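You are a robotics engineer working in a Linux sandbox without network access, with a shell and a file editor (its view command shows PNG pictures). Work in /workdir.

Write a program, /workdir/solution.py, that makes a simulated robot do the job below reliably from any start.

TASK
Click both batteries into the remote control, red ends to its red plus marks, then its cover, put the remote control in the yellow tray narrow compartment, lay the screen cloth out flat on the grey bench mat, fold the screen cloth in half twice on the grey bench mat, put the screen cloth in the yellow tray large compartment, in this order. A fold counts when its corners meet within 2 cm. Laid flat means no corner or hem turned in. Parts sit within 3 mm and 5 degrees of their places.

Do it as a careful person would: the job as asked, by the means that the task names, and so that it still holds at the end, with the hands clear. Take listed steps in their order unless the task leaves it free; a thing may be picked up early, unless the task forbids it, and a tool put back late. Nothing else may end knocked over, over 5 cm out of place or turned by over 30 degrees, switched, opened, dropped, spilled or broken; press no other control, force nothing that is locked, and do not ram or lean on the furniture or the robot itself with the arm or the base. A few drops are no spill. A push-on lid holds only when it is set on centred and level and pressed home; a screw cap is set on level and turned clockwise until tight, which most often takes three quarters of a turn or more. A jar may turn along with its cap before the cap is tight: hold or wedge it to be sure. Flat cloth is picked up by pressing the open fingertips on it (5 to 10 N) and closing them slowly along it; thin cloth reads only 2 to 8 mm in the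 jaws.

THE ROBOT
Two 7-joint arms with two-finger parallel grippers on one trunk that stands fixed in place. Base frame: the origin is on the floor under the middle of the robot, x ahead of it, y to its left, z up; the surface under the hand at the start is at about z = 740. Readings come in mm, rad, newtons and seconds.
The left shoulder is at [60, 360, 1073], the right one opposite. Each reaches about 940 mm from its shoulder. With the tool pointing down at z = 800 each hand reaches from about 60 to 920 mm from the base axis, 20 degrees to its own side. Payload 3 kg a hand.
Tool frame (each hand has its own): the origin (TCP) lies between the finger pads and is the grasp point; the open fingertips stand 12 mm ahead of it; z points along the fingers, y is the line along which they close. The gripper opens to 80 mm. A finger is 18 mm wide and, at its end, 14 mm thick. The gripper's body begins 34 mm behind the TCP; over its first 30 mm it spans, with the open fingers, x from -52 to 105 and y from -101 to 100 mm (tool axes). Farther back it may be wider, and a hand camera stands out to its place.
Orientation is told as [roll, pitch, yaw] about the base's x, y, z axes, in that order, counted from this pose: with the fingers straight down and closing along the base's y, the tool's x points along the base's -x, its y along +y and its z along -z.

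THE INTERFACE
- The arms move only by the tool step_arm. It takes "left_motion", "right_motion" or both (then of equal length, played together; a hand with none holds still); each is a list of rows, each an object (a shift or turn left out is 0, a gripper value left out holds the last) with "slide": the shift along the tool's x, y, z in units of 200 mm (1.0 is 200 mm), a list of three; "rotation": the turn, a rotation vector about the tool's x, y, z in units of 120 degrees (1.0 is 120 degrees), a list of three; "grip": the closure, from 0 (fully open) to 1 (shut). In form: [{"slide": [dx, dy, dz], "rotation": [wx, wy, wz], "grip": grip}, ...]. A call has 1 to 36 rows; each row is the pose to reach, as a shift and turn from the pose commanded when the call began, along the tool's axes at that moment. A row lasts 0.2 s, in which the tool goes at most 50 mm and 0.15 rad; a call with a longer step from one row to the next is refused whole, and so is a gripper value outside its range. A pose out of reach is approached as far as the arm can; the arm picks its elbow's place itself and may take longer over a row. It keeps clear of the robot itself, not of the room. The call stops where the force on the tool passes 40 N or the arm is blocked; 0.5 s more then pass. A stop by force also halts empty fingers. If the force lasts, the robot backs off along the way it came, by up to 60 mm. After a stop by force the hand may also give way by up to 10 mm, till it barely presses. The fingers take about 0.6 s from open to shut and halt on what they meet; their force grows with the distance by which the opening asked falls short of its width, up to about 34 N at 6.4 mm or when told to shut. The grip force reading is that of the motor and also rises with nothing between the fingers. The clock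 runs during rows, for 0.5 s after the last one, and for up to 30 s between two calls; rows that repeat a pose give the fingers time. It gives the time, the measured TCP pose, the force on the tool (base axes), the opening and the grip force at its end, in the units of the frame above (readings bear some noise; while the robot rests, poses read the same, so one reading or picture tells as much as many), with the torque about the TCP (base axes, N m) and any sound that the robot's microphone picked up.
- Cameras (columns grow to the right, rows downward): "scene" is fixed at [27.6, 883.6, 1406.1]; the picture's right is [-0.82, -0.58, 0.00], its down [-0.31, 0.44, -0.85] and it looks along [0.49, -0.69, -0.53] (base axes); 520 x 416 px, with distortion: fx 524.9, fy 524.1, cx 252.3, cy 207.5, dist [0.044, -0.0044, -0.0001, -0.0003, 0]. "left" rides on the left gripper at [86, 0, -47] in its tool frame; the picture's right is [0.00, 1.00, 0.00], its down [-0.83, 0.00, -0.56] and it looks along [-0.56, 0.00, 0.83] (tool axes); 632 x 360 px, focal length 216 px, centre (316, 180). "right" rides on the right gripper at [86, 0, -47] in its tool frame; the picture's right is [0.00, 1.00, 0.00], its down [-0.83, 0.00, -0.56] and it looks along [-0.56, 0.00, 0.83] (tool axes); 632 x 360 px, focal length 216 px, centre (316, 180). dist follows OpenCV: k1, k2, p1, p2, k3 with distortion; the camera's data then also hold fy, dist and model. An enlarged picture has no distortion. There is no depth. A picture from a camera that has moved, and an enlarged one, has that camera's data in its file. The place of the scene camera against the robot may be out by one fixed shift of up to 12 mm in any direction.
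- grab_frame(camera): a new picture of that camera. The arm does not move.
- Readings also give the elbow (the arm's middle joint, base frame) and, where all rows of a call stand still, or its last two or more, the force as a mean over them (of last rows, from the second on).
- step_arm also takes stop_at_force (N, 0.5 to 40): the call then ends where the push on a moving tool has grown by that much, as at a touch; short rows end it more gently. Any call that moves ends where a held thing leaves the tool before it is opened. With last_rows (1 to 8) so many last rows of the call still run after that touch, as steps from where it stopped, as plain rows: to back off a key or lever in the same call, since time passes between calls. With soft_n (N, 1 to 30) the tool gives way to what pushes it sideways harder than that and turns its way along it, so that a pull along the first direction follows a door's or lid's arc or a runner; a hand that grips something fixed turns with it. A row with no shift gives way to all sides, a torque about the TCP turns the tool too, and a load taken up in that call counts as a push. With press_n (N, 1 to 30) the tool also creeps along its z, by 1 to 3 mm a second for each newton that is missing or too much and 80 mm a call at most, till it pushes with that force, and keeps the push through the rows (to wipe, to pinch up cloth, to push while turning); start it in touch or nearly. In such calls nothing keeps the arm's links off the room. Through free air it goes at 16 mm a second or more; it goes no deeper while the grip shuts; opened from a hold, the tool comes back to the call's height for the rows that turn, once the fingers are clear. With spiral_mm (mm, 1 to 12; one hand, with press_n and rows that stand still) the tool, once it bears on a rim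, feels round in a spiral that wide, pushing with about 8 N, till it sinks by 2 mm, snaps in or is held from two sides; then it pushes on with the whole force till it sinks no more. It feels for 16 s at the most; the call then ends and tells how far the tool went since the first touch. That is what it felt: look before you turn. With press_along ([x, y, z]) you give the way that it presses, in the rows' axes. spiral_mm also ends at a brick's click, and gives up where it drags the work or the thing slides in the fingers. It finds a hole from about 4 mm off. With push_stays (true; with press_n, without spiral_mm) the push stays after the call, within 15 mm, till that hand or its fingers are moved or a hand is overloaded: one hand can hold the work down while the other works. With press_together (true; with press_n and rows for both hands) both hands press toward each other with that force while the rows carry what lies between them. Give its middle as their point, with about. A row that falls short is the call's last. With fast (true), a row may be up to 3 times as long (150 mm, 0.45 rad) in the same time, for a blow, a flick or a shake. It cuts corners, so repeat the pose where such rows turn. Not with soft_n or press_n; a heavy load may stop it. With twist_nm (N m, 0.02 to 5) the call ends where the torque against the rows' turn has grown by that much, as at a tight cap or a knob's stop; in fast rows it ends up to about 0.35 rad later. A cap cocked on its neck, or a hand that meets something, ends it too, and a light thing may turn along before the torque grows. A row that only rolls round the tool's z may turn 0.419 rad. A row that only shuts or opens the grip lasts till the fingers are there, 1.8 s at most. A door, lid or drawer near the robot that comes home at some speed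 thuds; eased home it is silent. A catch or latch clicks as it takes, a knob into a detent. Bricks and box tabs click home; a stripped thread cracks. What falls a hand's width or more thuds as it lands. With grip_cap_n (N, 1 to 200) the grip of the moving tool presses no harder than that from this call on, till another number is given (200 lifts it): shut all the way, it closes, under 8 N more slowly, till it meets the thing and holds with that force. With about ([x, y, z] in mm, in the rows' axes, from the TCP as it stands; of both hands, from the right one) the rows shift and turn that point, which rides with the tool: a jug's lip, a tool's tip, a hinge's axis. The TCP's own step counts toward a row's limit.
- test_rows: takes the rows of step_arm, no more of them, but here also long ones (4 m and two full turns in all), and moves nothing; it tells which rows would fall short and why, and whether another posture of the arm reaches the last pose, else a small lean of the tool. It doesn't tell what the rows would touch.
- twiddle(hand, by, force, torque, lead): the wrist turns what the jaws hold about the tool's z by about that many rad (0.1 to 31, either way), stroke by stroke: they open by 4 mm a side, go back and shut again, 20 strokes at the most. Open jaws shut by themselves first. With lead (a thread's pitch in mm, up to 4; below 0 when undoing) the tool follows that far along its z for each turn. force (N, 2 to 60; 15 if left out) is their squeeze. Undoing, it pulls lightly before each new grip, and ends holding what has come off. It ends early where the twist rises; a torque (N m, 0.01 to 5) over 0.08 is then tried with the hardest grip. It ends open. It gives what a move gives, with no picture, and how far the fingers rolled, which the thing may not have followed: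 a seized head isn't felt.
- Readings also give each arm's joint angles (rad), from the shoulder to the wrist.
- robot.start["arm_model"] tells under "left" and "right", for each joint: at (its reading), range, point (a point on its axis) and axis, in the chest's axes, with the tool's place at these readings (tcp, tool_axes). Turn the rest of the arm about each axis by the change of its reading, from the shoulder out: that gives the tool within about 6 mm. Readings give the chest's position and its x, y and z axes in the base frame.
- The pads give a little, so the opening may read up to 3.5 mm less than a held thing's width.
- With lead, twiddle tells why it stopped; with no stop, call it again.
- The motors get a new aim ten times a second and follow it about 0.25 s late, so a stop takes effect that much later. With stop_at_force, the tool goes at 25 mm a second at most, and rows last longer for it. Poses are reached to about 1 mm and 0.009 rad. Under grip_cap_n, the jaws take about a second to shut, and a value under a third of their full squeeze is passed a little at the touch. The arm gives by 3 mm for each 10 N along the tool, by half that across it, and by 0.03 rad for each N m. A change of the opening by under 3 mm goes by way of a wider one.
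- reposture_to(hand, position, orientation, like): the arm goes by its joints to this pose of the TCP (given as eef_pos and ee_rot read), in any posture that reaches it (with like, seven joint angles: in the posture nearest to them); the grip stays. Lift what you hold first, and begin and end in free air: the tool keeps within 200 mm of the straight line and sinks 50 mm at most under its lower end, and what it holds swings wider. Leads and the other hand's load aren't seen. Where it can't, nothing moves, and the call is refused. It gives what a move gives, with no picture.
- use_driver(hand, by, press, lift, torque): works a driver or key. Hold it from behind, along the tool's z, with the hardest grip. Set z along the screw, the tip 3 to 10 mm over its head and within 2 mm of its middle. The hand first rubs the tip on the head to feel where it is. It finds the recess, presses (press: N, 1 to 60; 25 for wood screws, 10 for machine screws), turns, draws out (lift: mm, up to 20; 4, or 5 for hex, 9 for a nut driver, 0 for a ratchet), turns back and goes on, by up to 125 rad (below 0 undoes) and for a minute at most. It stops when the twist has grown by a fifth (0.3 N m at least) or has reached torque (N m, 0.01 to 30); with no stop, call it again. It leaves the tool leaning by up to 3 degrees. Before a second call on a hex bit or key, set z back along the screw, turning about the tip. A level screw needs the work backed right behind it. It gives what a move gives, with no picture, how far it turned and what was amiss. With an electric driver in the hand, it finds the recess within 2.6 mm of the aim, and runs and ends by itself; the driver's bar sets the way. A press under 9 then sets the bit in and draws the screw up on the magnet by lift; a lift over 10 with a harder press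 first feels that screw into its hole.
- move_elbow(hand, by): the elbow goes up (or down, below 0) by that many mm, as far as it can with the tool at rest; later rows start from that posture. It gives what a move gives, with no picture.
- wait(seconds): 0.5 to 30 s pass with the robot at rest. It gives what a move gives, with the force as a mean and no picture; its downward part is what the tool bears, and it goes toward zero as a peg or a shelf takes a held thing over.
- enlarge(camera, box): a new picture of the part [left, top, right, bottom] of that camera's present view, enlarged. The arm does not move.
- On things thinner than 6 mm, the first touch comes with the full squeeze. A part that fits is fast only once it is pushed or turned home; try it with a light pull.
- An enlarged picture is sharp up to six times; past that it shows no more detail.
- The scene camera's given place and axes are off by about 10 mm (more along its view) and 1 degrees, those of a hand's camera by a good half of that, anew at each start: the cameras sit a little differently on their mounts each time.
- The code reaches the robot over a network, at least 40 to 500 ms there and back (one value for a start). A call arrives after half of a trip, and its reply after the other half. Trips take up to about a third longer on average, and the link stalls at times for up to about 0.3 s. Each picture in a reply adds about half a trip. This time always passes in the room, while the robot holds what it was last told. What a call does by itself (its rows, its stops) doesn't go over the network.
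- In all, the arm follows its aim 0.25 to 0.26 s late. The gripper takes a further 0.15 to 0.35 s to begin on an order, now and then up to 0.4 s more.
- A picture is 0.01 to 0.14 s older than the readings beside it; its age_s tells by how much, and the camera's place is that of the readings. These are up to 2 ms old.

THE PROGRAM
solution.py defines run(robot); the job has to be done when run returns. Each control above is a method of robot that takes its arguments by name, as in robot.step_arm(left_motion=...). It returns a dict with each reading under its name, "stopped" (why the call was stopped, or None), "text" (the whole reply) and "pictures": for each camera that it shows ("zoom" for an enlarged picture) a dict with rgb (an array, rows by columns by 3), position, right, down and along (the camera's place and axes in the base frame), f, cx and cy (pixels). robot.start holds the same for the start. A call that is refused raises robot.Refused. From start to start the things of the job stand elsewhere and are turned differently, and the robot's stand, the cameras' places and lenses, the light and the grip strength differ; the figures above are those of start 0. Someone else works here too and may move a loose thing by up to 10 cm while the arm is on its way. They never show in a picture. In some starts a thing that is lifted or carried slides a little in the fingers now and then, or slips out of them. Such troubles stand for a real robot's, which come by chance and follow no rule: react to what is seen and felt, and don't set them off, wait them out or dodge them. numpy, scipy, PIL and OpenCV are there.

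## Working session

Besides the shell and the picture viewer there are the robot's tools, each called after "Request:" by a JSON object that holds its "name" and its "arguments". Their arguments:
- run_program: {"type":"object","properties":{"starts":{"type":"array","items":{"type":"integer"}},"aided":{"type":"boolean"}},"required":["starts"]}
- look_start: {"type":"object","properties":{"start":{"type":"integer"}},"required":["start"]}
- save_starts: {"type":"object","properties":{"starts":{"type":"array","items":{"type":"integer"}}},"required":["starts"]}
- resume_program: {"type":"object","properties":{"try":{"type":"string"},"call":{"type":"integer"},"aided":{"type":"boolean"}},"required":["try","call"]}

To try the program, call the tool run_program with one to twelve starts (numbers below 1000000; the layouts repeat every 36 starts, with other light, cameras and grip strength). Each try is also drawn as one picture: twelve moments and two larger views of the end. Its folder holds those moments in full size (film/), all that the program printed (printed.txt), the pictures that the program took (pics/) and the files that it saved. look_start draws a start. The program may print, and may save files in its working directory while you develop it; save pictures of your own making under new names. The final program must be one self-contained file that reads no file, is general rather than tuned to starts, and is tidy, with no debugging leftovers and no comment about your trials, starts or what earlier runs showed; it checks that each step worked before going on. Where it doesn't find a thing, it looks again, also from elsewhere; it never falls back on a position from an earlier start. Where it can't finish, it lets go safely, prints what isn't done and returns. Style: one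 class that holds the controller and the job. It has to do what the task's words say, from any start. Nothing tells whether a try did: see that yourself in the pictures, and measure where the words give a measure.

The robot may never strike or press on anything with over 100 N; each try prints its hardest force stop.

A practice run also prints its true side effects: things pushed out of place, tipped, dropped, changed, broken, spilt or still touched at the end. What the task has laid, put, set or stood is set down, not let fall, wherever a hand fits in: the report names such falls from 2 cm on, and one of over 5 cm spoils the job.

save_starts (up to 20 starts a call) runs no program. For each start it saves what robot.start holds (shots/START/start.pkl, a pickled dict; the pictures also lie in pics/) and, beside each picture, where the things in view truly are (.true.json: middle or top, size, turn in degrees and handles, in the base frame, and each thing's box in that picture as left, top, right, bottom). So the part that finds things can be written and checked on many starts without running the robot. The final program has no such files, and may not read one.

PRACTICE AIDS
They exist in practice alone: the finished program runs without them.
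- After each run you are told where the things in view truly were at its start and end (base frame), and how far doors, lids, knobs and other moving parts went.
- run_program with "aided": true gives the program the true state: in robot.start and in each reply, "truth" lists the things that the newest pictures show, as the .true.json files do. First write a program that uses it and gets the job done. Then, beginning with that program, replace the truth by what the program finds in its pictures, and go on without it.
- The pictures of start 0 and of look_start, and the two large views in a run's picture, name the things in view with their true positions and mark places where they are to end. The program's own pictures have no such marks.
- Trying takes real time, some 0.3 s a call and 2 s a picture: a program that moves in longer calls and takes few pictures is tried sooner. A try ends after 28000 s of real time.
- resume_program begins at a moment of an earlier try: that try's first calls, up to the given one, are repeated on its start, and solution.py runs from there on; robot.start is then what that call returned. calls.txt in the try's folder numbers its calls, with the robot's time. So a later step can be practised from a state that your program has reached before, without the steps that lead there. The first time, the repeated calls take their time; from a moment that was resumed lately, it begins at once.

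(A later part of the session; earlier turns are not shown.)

View /workdir/v/sheet0.png

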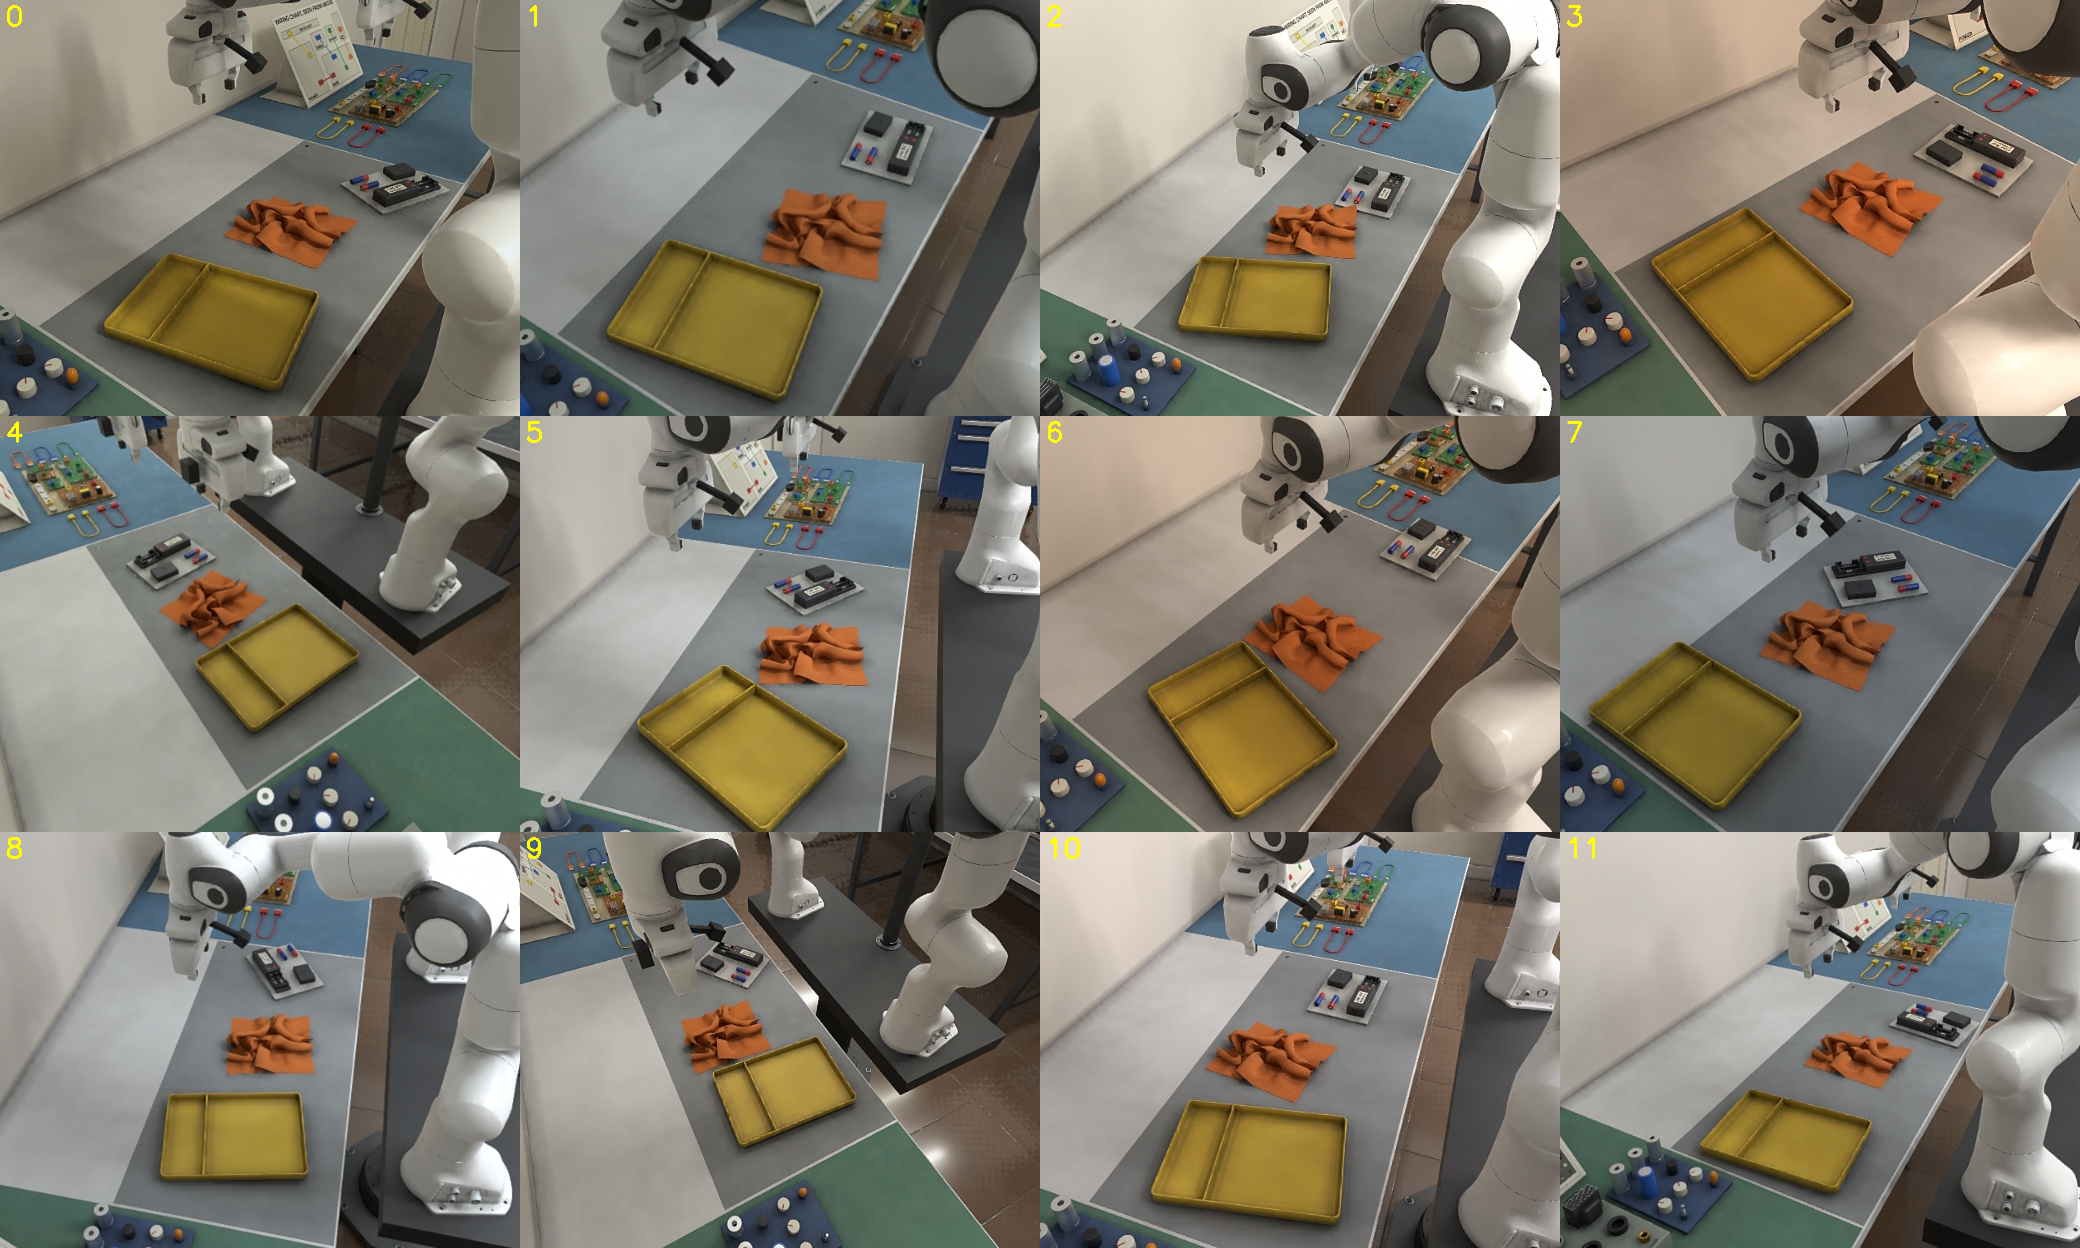

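View /workdir/v/sheet1.png

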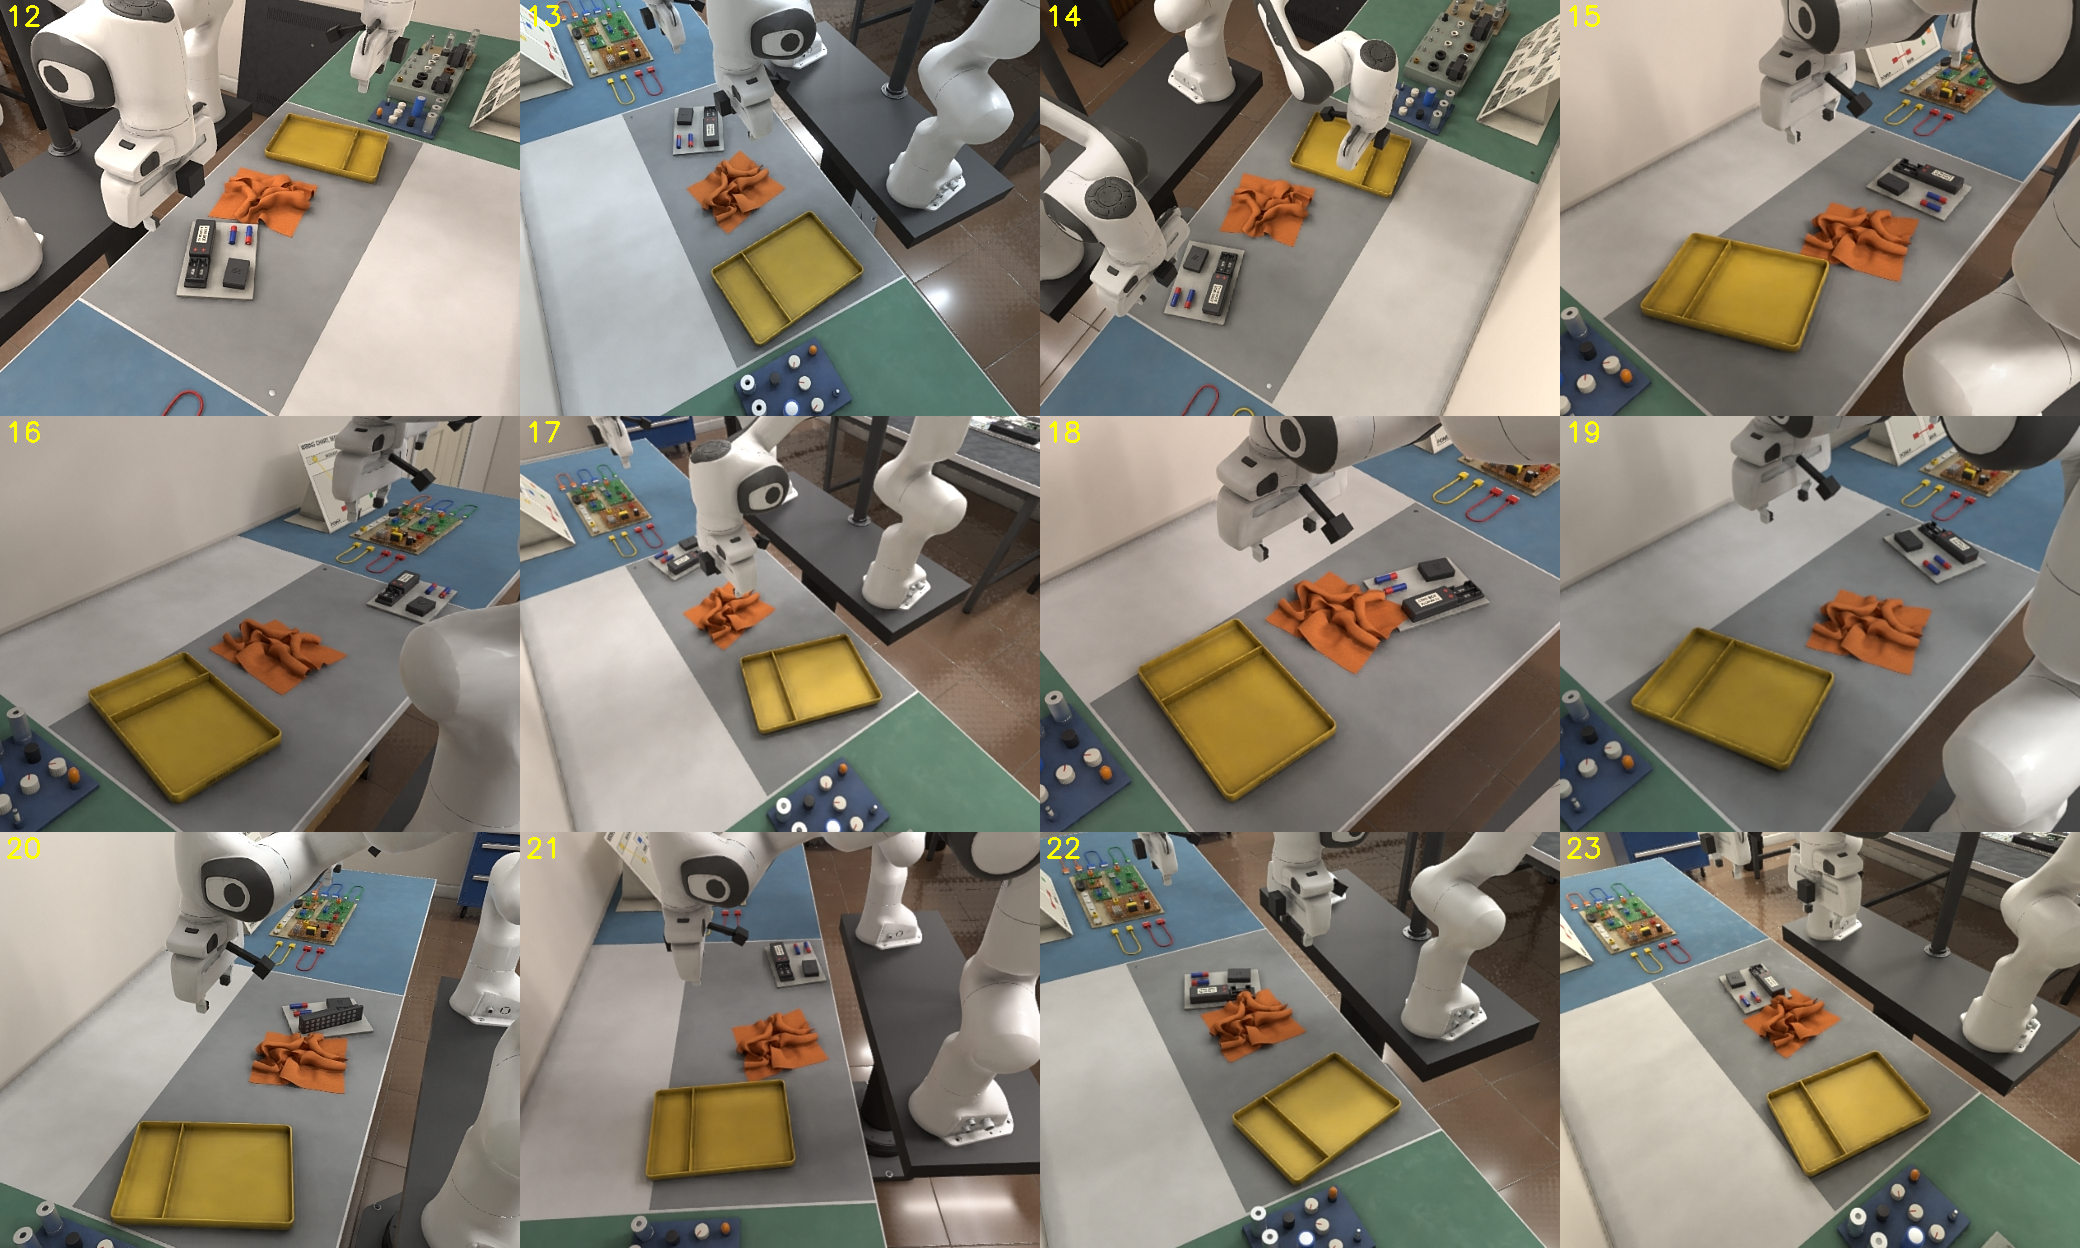

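View /workdir/v/sheet2.png

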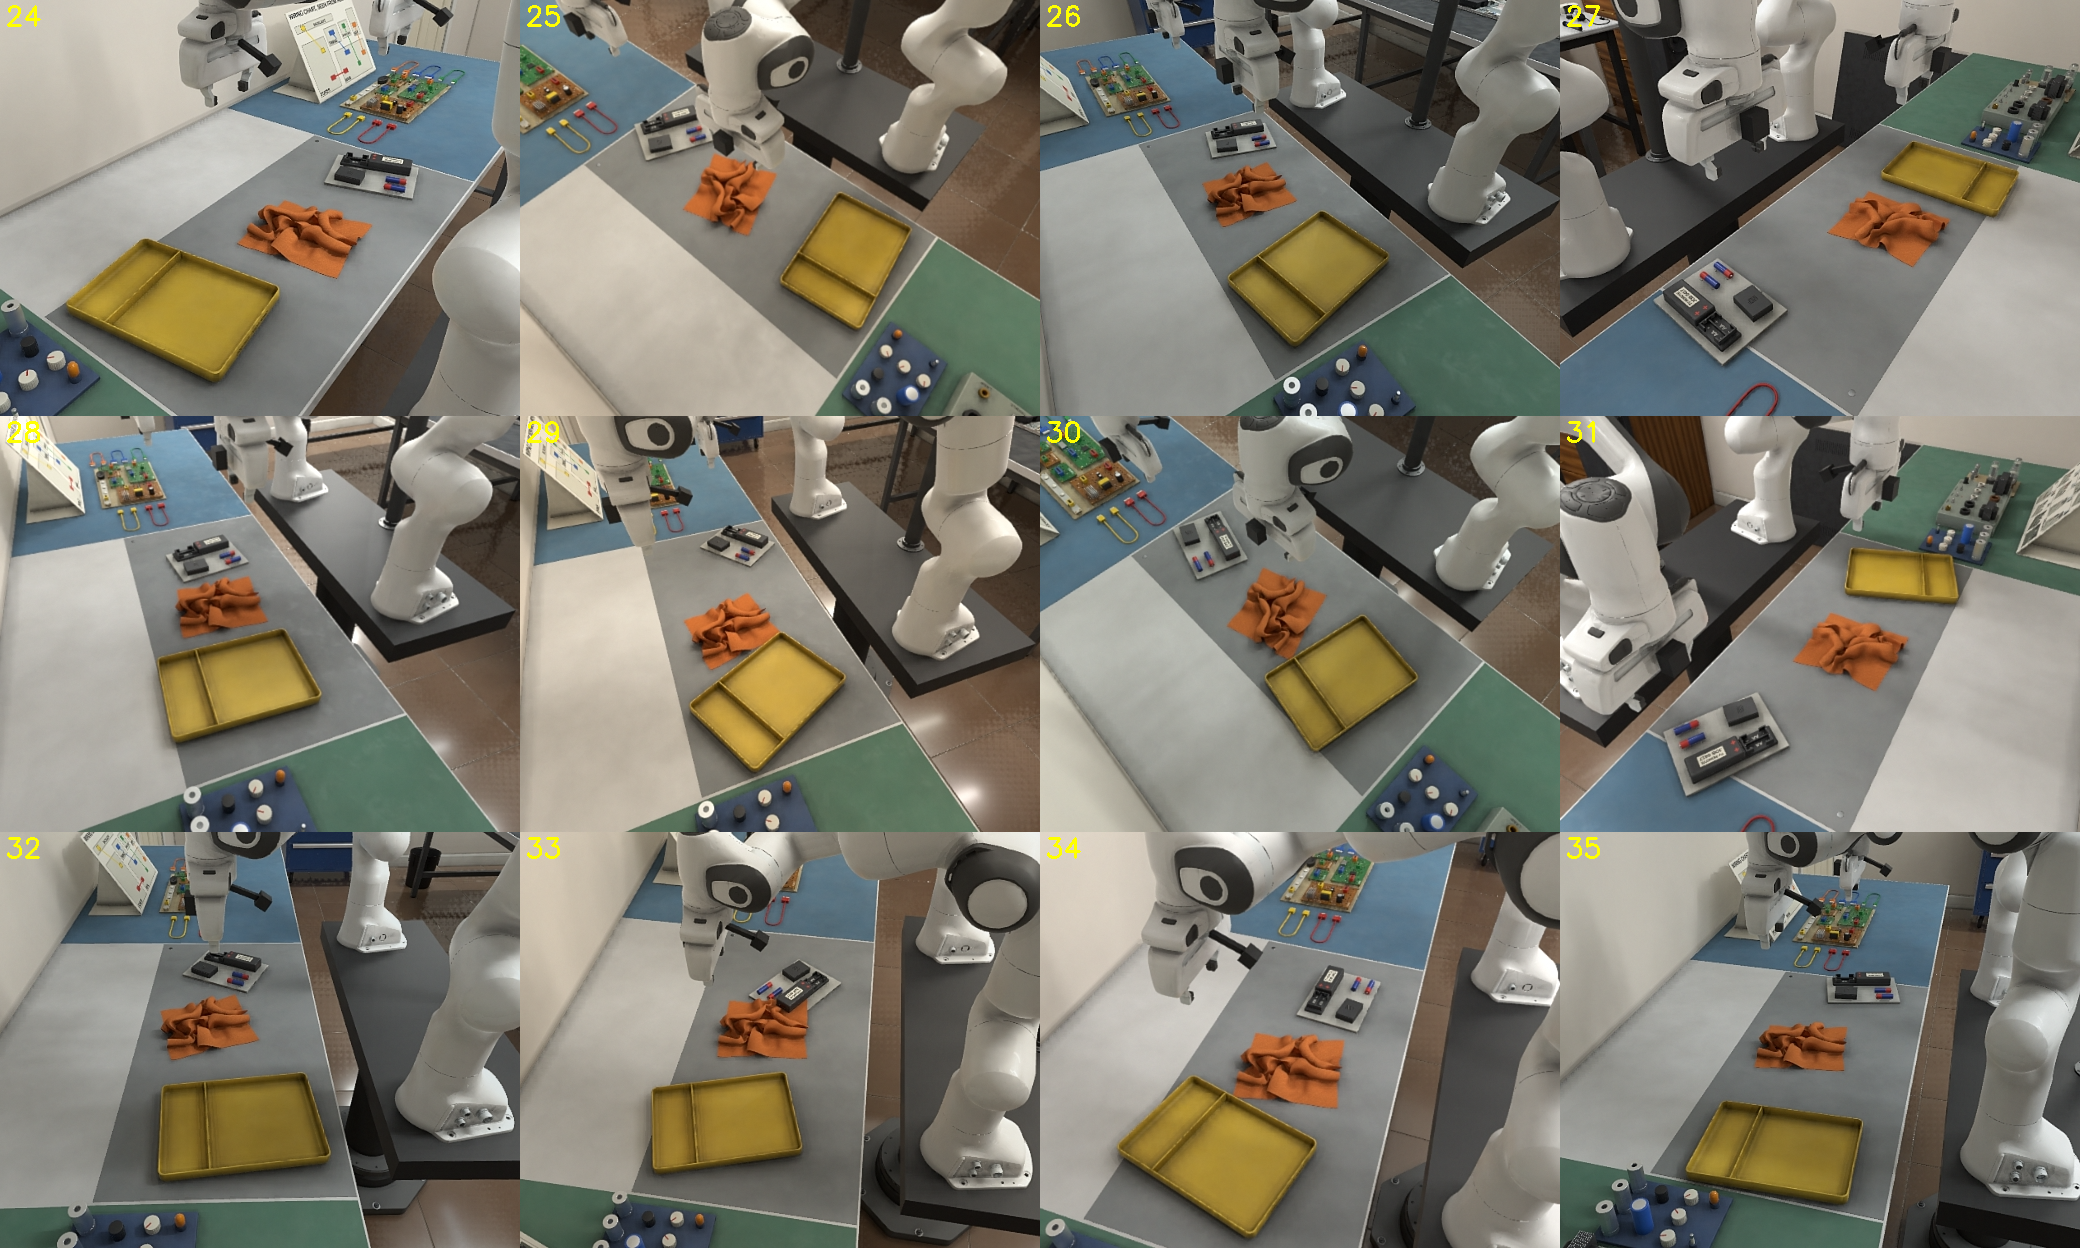

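```bash
cd /workdir && cat > dev/base.py <<'E'
import numpy as np, cv2, pickle, time
from scipy.spatial.transform import Rotation as Rot

R0 = np.diag([-1.0, 1.0, -1.0])
def rpy_to_R(rpy): return Rot.from_euler('xyz', rpy).as_matrix() @ R0
def down(yaw, pitch=0.0, roll=0.0): return rpy_to_R([roll, pitch, yaw])
def thing(r, name):
    t = r['truth']
    if isinstance(t, dict): t = t['things']
    return [x for x in t if x['name'] == name]

class Ctl:
    def __init__(s, robot):
        s.robot = robot; s.r = robot.start; s.n = 0
    def pose(s, h):
        return np.array(s.r[h + '_eef_pos'], float), rpy_to_R(s.r[h + '_ee_rot'])
    def rows(s, h, p, R, grip=None, step=40.0, astep=0.13, n=None):
        p0, Ra = s.pose(h)
        d = Ra.T @ (np.array(p, float) - p0); w = Rot.from_matrix(Ra.T @ R).as_rotvec()
        n = n or max(1, int(np.ceil(max(np.linalg.norm(d) / step, np.linalg.norm(w) / astep))))
        out = []
        for i in range(1, n + 1):
            row = {'slide': list(d * i / n / 200), 'rotation': list(w * i / n / np.radians(120))}
            if grip is not None: row['grip'] = grip
            out.append(row)
        return out
    def move(s, h, p, R, grip=None, step=40.0, n=None, **kw):
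        rows = s.rows(h, p, R, grip, step, n=n)
        s.r = s.robot.step_arm(**{h + '_motion': rows[:36]}, **kw)
        if len(rows) > 36 and not s.r['stopped']: return s.move(h, p, R, grip, step, **kw)
        return s.r
    def show(s, h, tag=''):
        r = s.r
        print(tag, 't', r['time_s'], 'pos', r[h + '_eef_pos'], 'rot', r[h + '_ee_rot'], 'F', r[h + '_wrist_force'], 'M', r[h + '_moment'], 'open', r[h + '_opening'], r[h + '_grip_force'], 'stop', r['stopped'], [l for l in r['text'].split('\n') if 'sound' in l.lower() or 'click' in l.lower()])
E
cat > dev/e1.py <<'E'
def run(robot):
    c = Ctl(robot)
    print(robot.start.keys()); print(robot.start['truth'])
    rem = thing(c.r, 'remote control')[0]
    B = thing(c.r, 'remote board')[0]
    yaw = np.radians(B['yaw'])
    ctr = np.array(B['centre'])
    R = down(0, pitch=0.595)
    t = time.time()
    campos = R @ np.array([86, 0, -47.])
    print(R, campos)
    r = c.move('right', ctr + [0, 0, 220] - campos, R)
    print(time.time() - t, r.keys(), r['text'], list(r.get('pictures', {})))
    t = time.time()
    r = robot.grab_frame(camera='right'); print(time.time() - t, r.keys(), r['text'])
    t = time.time()
    r = robot.enlarge(camera='right', box=[166, 60, 466, 300]); print(time.time() - t, r.keys(), r['text'])
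    print({k: (v if k != 'rgb' else v.shape) for k, v in r['pictures']['zoom'].items()})
    ry = np.radians(rem['yaw']); u = np.array([np.cos(ry), np.sin(ry), 0])
    p = np.array(rem['centre']) - 50 * u
    r = c.move('right', p + [0, 0, 170] - campos, R)
    r = robot.enlarge(camera='right', box=[256, 120, 376, 240])
    print({k: (v if k != 'rgb' else v.shape) for k, v in r['pictures']['zoom'].items()})
    cv = np.array(thing(robot.start, 'battery cover')[0]['centre'])
    r = c.move('right', cv + [0, 0, 170] - campos, R)
    r = robot.enlarge(camera='right', box=[256, 120, 376, 240])
    cv = np.array(thing(robot.start, 'battery')[0]['centre'])
    r = c.move('right', cv + [15, -8, 170] - campos, R)
    r = robot.enlarge(camera='right', box=[256, 120, 376, 240])
E
cat dev/base.py dev/e1.py > solution.py
```

```text
(no output)
```

Request:
{"name": "run_program", "arguments": {"starts": [0], "aided": true}}

```text
start 0: the program ran to its end; ended at 8 s after 9 calls; force stops 0; side effects: none; picture: runs/004_start0/film.png
truly, at the start (base frame, mm): remote control middle [347.0, -201.0, 761.0], turned 64.0 degrees; battery middle [432.0, -175.0, 755.0], turned 64.0 degrees; battery middle [464.0, -191.0, 755.0], turned -116.0 degrees; battery cover middle [399.0, -281.0, 757.0], turned 58.0 degrees; yellow tray narrow compartment top [576.0, 400.0, 744.0], turned -78.0 degrees; screen cloth middle [505.0, 73.0, 753.0], its own corners [[396.0, -41.0, 741.0], [606.0, -24.0, 741.0], [606.0, 174.0, 743.0], [389.0, 161.0, 742.0]], 43% lying open; grey bench mat top [480.0, 111.0, 740.0], turned 0.0 degrees; yellow tray large compartment top [426.0, 368.0, 744.0], turned -78.0 degrees; red loom middle [570.0, -436.0, 743.0]; remote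 board middle [385.0, -219.0, 745.0], turned -26.0 degrees; yellow loom middle [670.0, -436.0, 743.0]; red plug middle [547.0, -518.0, 745.0], turned -85.0 degrees; red plug middle [593.0, -518.0, 745.0], turned -95.0 degrees; yellow plug middle [647.0, -518.0, 745.0], turned -76.0 degrees; yellow tray middle [469.0, 378.0, 752.0], turned -78.0 degrees; yellow plug middle [693.0, -518.0, 745.0], turned -109.0 degrees
truly, at the end (base frame, mm): remote control middle [347.0, -201.0, 761.0], turned 64.0 degrees; battery middle [432.0, -175.0, 755.0], turned 64.0 degrees; battery middle [464.0, -191.0, 755.0], turned -116.0 degrees; battery cover middle [399.0, -281.0, 757.0], turned 58.0 degrees; yellow tray narrow compartment top [576.0, 400.0, 744.0], turned -78.0 degrees; screen cloth middle [505.0, 73.0, 753.0], its own corners [[396.0, -41.0, 741.0], [606.0, -24.0, 741.0], [606.0, 174.0, 743.0], [389.0, 161.0, 742.0]], 43% lying open; grey bench mat top [480.0, 111.0, 740.0], turned 0.0 degrees; yellow tray large compartment top [426.0, 368.0, 744.0], turned -78.0 degrees; remote board middle [385.0, -219.0, 745.0], turned -26.0 degrees; red loom middle [570.0, -436.0, 743.0]; yellow loom middle [670.0, -436.0, 743.0]; red plug middle [547.0, -518.0, 745.0], turned -85.0 degrees; red plug middle [593.0, -518.0, 745.0], turned -95.0 degrees; yellow tray middle [469.0, 378.0, 752.0], turned -78.0 degrees
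, 'size': [10.0, 18.0, 27.0], 'yaw': -76.0, 'tilt': 90, 'foot_top_z': [740.0, 750.0]}, {'name': 'yellow tray', 'centre': [469.0, 378.0, 752.0], 'size': [215.0, 310.0, 25.0], 'yaw': -78.0, 'tilt': 0, 'foot_top_z': [740.0, 765.0]}, {'name': 'yellow plug', 'centre': [693.0, -518.0, 745.0], 'size': [10.0, 18.0, 27.0], 'yaw': -109.0, 'tilt': 90, 'foot_top_z': [740.0, 750.0]}]
[[-0.8281485   0.         -0.56050875]
 [ 0.          1.          0.        ]
 [ 0.56050875  0.         -0.8281485 ]] [-44.87685944   0.          87.12673233]
1.8179681301116943 dict_keys(['stopped', 'text', 'time_s', 'left_eef_pos', 'left_ee_rot', 'left_wrist_force', 'left_moment', 'left_opening', 'left_grip_force', 'left_joint angles', 'left_elbow', 'right_eef_pos', 'right_ee_rot', 'right_wrist_force', 'right_moment', 'right_opening', 'right_grip_force', 'right_joint angles', 'right_elbow', "right joints allow a turn about the tool's z of", 'chest position', 'chest axes', 'truth', 'pictures']) time_s: 1.9
left_eef_pos: [633.2, 149.2, 1051.2]
left_ee_rot: [0.0, 0.0, 0.0]
left_wrist_force: [-1.0, -0.7, -0.3]
left_moment: [0.02, -0.01, 0.03]
left_opening: 80.0
left_grip_force: 0.0
left_joint angles: [0.29, 0.206, 0.068, 1.855, -0.016, 1.082, 0.363]
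left_elbow: [197.0, 314.0, 1363.3]
right_eef_pos: [428.7, -219.1, 879.6]
right_ee_rot: [0.0, 0.595, -0.002]
right_wrist_force: [-1.3, 0.1, -0.7]
right_moment: [0.0, 0.03, 0.02]
right_opening: 79.9
right_grip_force: 0.0
right_joint angles: [0.11, 0.202, 0.185, 2.33, 0.14, 1.187, 0.211]
right_elbow: [199.7, -329.7, 1364.7]
right joints allow a turn about the tool's z of: [1.92, -3.84]
chest position: [-0.4, -0.1, 1073.2]
chest axes: [[1.0, 0.0001, 0.0003], [-0.0001, 1.0, 0.0001], [-0.0003, -0.0001, 1.0]] []
1.2077205181121826 dict_keys(['stopped', 'text', 'taken', 'truth', 'pictures']) taken
0.9731590747833252 dict_keys(['stopped', 'text', '1.50 times; it has an f, cx and cy of its own', 'truth', 'pictures']) 1.50 times; it has an f, cx and cy of its own
{'position': array([ 384.7, -219.5,  965.4]), 'right': array([0.0017, 1.    , 0.002 ]), 'down': array([ 1.    , -0.0017,  0.003 ]), 'along': array([ 0.003,  0.002, -1.   ]), 'f': 323.8, 'cx': 316.0, 'cy': 180.0, 'age_s': 0.048, 'rgb': (360, 632, 3)}
{'position': array([ 325.1, -244.4,  929.3]), 'right': array([0.0019, 1.    , 0.0021]), 'down': array([ 1.    , -0.0019,  0.0033]), 'along': array([ 0.0033,  0.0021, -1.    ]), 'f': 647.6, 'cx': 316.0, 'cy': 180.0, 'age_s': 0.027, 'rgb': (360, 632, 3)}
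```

```bash
cd /workdir && ls -R runs/004_start0; cat runs/004_start0/calls.txt | cut -c1-300; cd runs/004_start0/pics; python3 -c "
import cv2,glob,numpy as np
f=sorted(glob.glob('*zoom*.png')); print(f)
im=[cv2.imread(x) for x in f]
cv2.imwrite('/workdir/v/a.png',np.vstack([np.hstack(im[:2]),np.hstack(im[2:4])]))"
```

```text
runs/004_start0:
calls.txt
film
film.png
pics
printed.txt
solution.py

runs/004_start0/film:
00_0s.png
01_0s.png
02_0s.png
03_6s.png
04_6s.png
05_6s.png
06_6s.png
07_6s.png
08_6s.png
09_8s.png
10_8s.png
11_8s.png

runs/004_start0/pics:
000_left.json
000_left.png
000_right.json
000_right.png
000_scene.json
000_scene.png
002_right.json
002_right.png
003_zoom.json
003_zoom.png
005_zoom.json
005_zoom.png
008_zoom.json
008_zoom.png
010_zoom.json
010_zoom.png
1 1.9 s step_arm
2 2.2 s grab_frame
3 2.6 s enlarge
4 3.9 s step_arm
5 4.2 s enlarge
6 5.7 s step_arm
7 6.0 s enlarge
8 7.5 s step_arm
9 7.8 s enlarge
['003_zoom.png', '005_zoom.png', '008_zoom.png', '010_zoom.png']
```

View /workdir/v/a.png

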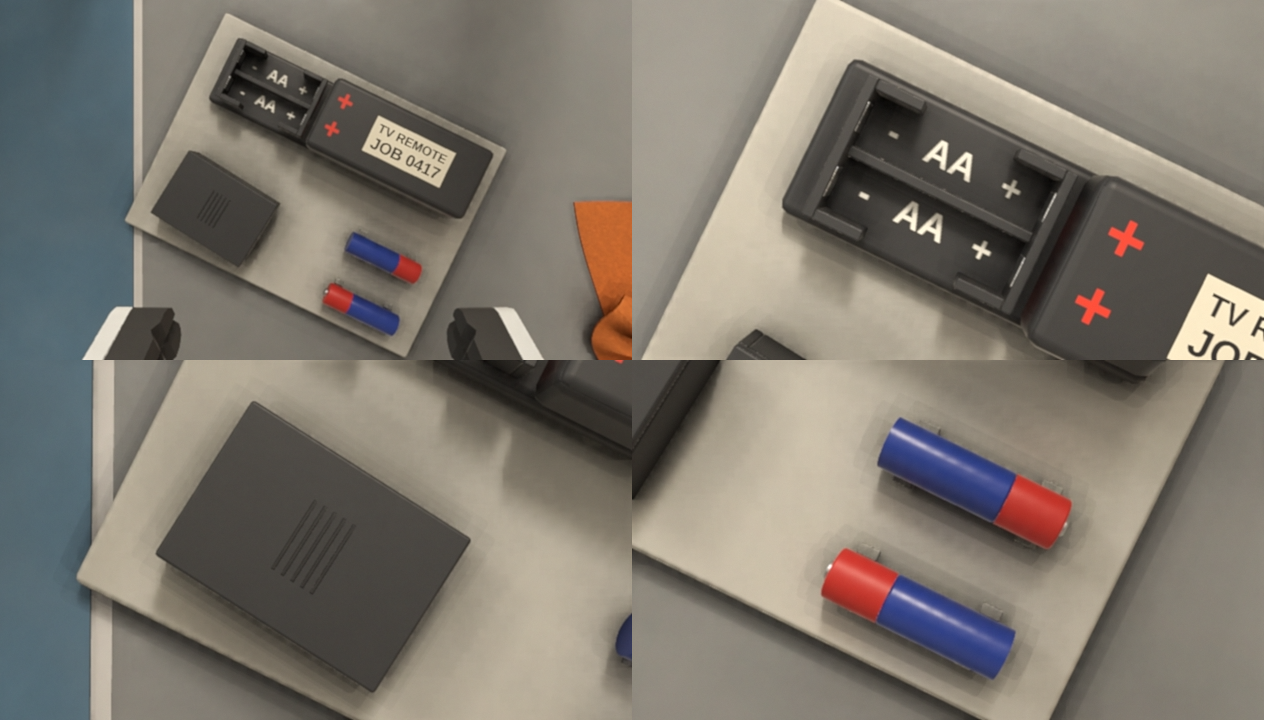

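```bash
cd /workdir && cat >> dev/base.py <<'E'
CAM = np.array([86, 0, -47.]); CAM_ALONG = np.array([-0.5615, 0, 0.8275])
def look_pose(target, dist, yaw, pitch):
    R = down(yaw, pitch)
    return np.array(target, float) - R @ CAM_ALONG * dist - R @ CAM, R
def wrap(a, lo=-np.pi): return (a - lo) % (2 * np.pi) + lo
E
cat > dev/e1.py <<'E'
def run(robot):
    c = Ctl(robot)
    rem = thing(c.r, 'remote control')[0]
    ry = np.radians(rem['yaw']); u = np.array([np.cos(ry), np.sin(ry), 0])
    p = np.array(rem['centre']) - 50 * u
    cv = np.array(thing(robot.start, 'battery cover')[0]['centre'])
    for yaw, pitch in ((ry - np.pi/2, -0.3), (ry, -0.3), (ry + np.pi/2, -0.3)):
        c.move('right', *look_pose(p, 190, yaw, pitch)); c.show('right')
        r = robot.enlarge(camera='right', box=[256, 146, 376, 214])
        c.move('right', *look_pose(cv, 190, yaw, pitch)); c.show('right')
        r = robot.enlarge(camera='right', box=[256, 146, 376, 214])
    c.move('right', *look_pose(p, 250, 0, -0.3)); c.show('right')
    for yaw, pitch in ((ry - np.pi, -0.3),):
        c.move('right', *look_pose(p, 190, yaw, pitch)); c.show('right')
        r = robot.enlarge(camera='right', box=[256, 146, 376, 214])
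        c.move('right', *look_pose(cv, 190, yaw, pitch)); c.show('right')
        r = robot.enlarge(camera='right', box=[256, 146, 376, 214])
E
cat dev/base.py dev/e1.py > solution.py
cat > dev/tile.py <<'E'
import cv2,glob,numpy as np,sys,os
# tile.py run pattern cols [scale] [from] [to]
run=sorted(glob.glob('/workdir/runs/%s*'%sys.argv[1]))[-1] if sys.argv[1]!='last' else sorted(glob.glob('/workdir/runs/*'))[-1]
f=sorted(glob.glob(run+'/'+sys.argv[2])); cols=int(sys.argv[3]); sc=float(sys.argv[4]) if len(sys.argv)>4 else 1
if len(sys.argv)>5: f=f[int(sys.argv[5]):int(sys.argv[6]) if len(sys.argv)>6 else None]
print(run,[os.path.basename(x) for x in f])
im=[cv2.imread(x) for x in f]
H=max(i.shape[0] for i in im); W=max(i.shape[1] for i in im)
out=[]
for i,x in zip(im,f):
    o=np.zeros((H,W,3),np.uint8); o[:i.shape[0],:i.shape[1]]=i
    o=cv2.resize(o,None,fx=sc,fy=sc,interpolation=cv2.INTER_AREA if sc<1 else cv2.INTER_CUBIC)
    cv2.putText(o,os.path.basename(x)[:-4],(3,14),0,0.5,(0,255,255),1); out.append(o)
while len(out)%cols: out.append(out[0]*0)
cv2.imwrite('/workdir/v/a.png',np.vstack([np.hstack(out[i:i+cols]) for i in range(0,len(out),cols)]))
E
```

```text
(no output)
```

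Request:
{"name": "run_program", "arguments": {"starts": [0], "aided": true}}

```text
start 0: the program ran to its end; ended at 23 s after 17 calls; force stops 0; side effects: none; picture: runs/005_start0/film.png
truly, at the start (base frame, mm): remote control middle [347.0, -201.0, 761.0], turned 64.0 degrees; battery middle [432.0, -175.0, 755.0], turned 64.0 degrees; battery middle [464.0, -191.0, 755.0], turned -116.0 degrees; battery cover middle [399.0, -281.0, 757.0], turned 58.0 degrees; yellow tray narrow compartment top [576.0, 400.0, 744.0], turned -78.0 degrees; screen cloth middle [505.0, 73.0, 753.0], its own corners [[396.0, -41.0, 741.0], [606.0, -24.0, 741.0], [606.0, 174.0, 743.0], [389.0, 161.0, 742.0]], 43% lying open; grey bench mat top [480.0, 111.0, 740.0], turned 0.0 degrees; yellow tray large compartment top [426.0, 368.0, 744.0], turned -78.0 degrees; red loom middle [570.0, -436.0, 743.0]; remote board middle [385.0, -219.0, 745.0], turned -26.0 degrees; yellow loom middle [670.0, -436.0, 743.0]; red plug middle [547.0, -518.0, 745.0], turned -85.0 degrees; red plug middle [593.0, -518.0, 745.0], turned -95.0 degrees; yellow plug middle [647.0, -518.0, 745.0], turned -76.0 degrees; yellow tray middle [469.0, 378.0, 752.0], turned -78.0 degrees; yellow plug middle [693.0, -518.0, 745.0], turned -109.0 degrees
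truly, at the end (base frame, mm): remote control middle [347.0, -201.0, 761.0], turned 64.0 degrees; battery middle [432.0, -175.0, 755.0], turned 64.0 degrees; battery middle [464.0, -191.0, 755.0], turned -116.0 degrees; battery cover middle [399.0, -281.0, 757.0], turned 58.0 degrees; yellow tray narrow compartment top [576.0, 400.0, 744.0], turned -78.0 degrees; screen cloth middle [505.0, 73.0, 753.0], its own corners [[396.0, -41.0, 741.0], [606.0, -24.0, 741.0], [606.0, 174.0, 743.0], [389.0, 161.0, 742.0]], 43% lying open; grey bench mat top [480.0, 111.0, 740.0], turned 0.0 degrees; yellow tray large compartment top [426.0, 368.0, 744.0], turned -78.0 degrees; remote board middle [385.0, -219.0, 745.0], turned -26.0 degrees; red loom middle [570.0, -436.0, 743.0]; red plug middle [547.0, -518.0, 745.0], turned -85.0 degrees; yellow tray middle [469.0, 378.0, 752.0], turned -78.0 degrees; red plug middle [593.0, -518.0, 745.0], turned -95.0 degrees; yellow loom middle [670.0, -436.0, 743.0]
 t 3.4 pos [324.2, -241.4, 902.2] rot [-0.011, -0.239, -0.358] F [-0.2, -0.2, -0.2] M [-0.05, 0.01, -0.04] open 79.9 0.0 stop None []
 t 5.0 pos [351.1, -256.7, 855.4] rot [0.0, -0.295, -0.458] F [-0.5, -0.5, 0.7] M [0.01, 0.03, -0.01] open 79.9 0.1 stop None []
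 t 9.7 pos [304.4, -295.6, 860.4] rot [-0.009, -0.3, 1.124] F [0.3, -0.5, 0.6] M [0.01, -0.02, -0.02] open 79.9 0.0 stop None []
 t 11.3 pos [378.3, -325.7, 854.9] rot [0.01, -0.3, 1.113] F [-0.3, 0.2, 0.3] M [-0.05, 0.02, -0.01] open 79.9 0.0 stop None []
 t 13.0 pos [374.7, -315.0, 855.6] rot [-0.003, -0.295, 1.418] F [0.0, -0.4, 0.4] M [0.03, 0.02, -0.01] open 79.9 0.0 stop None []
 t 14.4 pos [375.3, -314.6, 854.7] rot [-0.008, -0.302, 1.432] F [0.2, 0.1, -0.3] M [0.01, 0.03, -0.02] open 79.9 0.0 stop None []
 t 17.9 pos [225.0, -245.6, 897.3] rot [-0.009, -0.3, -0.002] F [-0.1, -0.5, 0.1] M [0.02, 0.06, 0.01] open 79.9 0.0 stop None []
 t 21.2 pos [295.9, -218.3, 876.1] rot [0.002, -0.3, -1.147] F [0.0, 0.2, 0.4] M [-0.02, -0.02, -0.01] open 79.9 0.0 stop None []
 t 22.6 pos [301.0, -219.5, 874.2] rot [0.011, -0.298, -1.175] F [0.1, -0.4, 0.8] M [0.02, 0.0, 0.0] open 79.9 0.0 stop None []
```

```bash
cd /workdir && python3 dev/tile.py last 'pics/*zoom.png' 2
```

```text
/workdir/runs/005_start0 ['002_zoom.png', '004_zoom.png', '007_zoom.png', '010_zoom.png', '012_zoom.png', '014_zoom.png', '018_zoom.png', '020_zoom.png']
```

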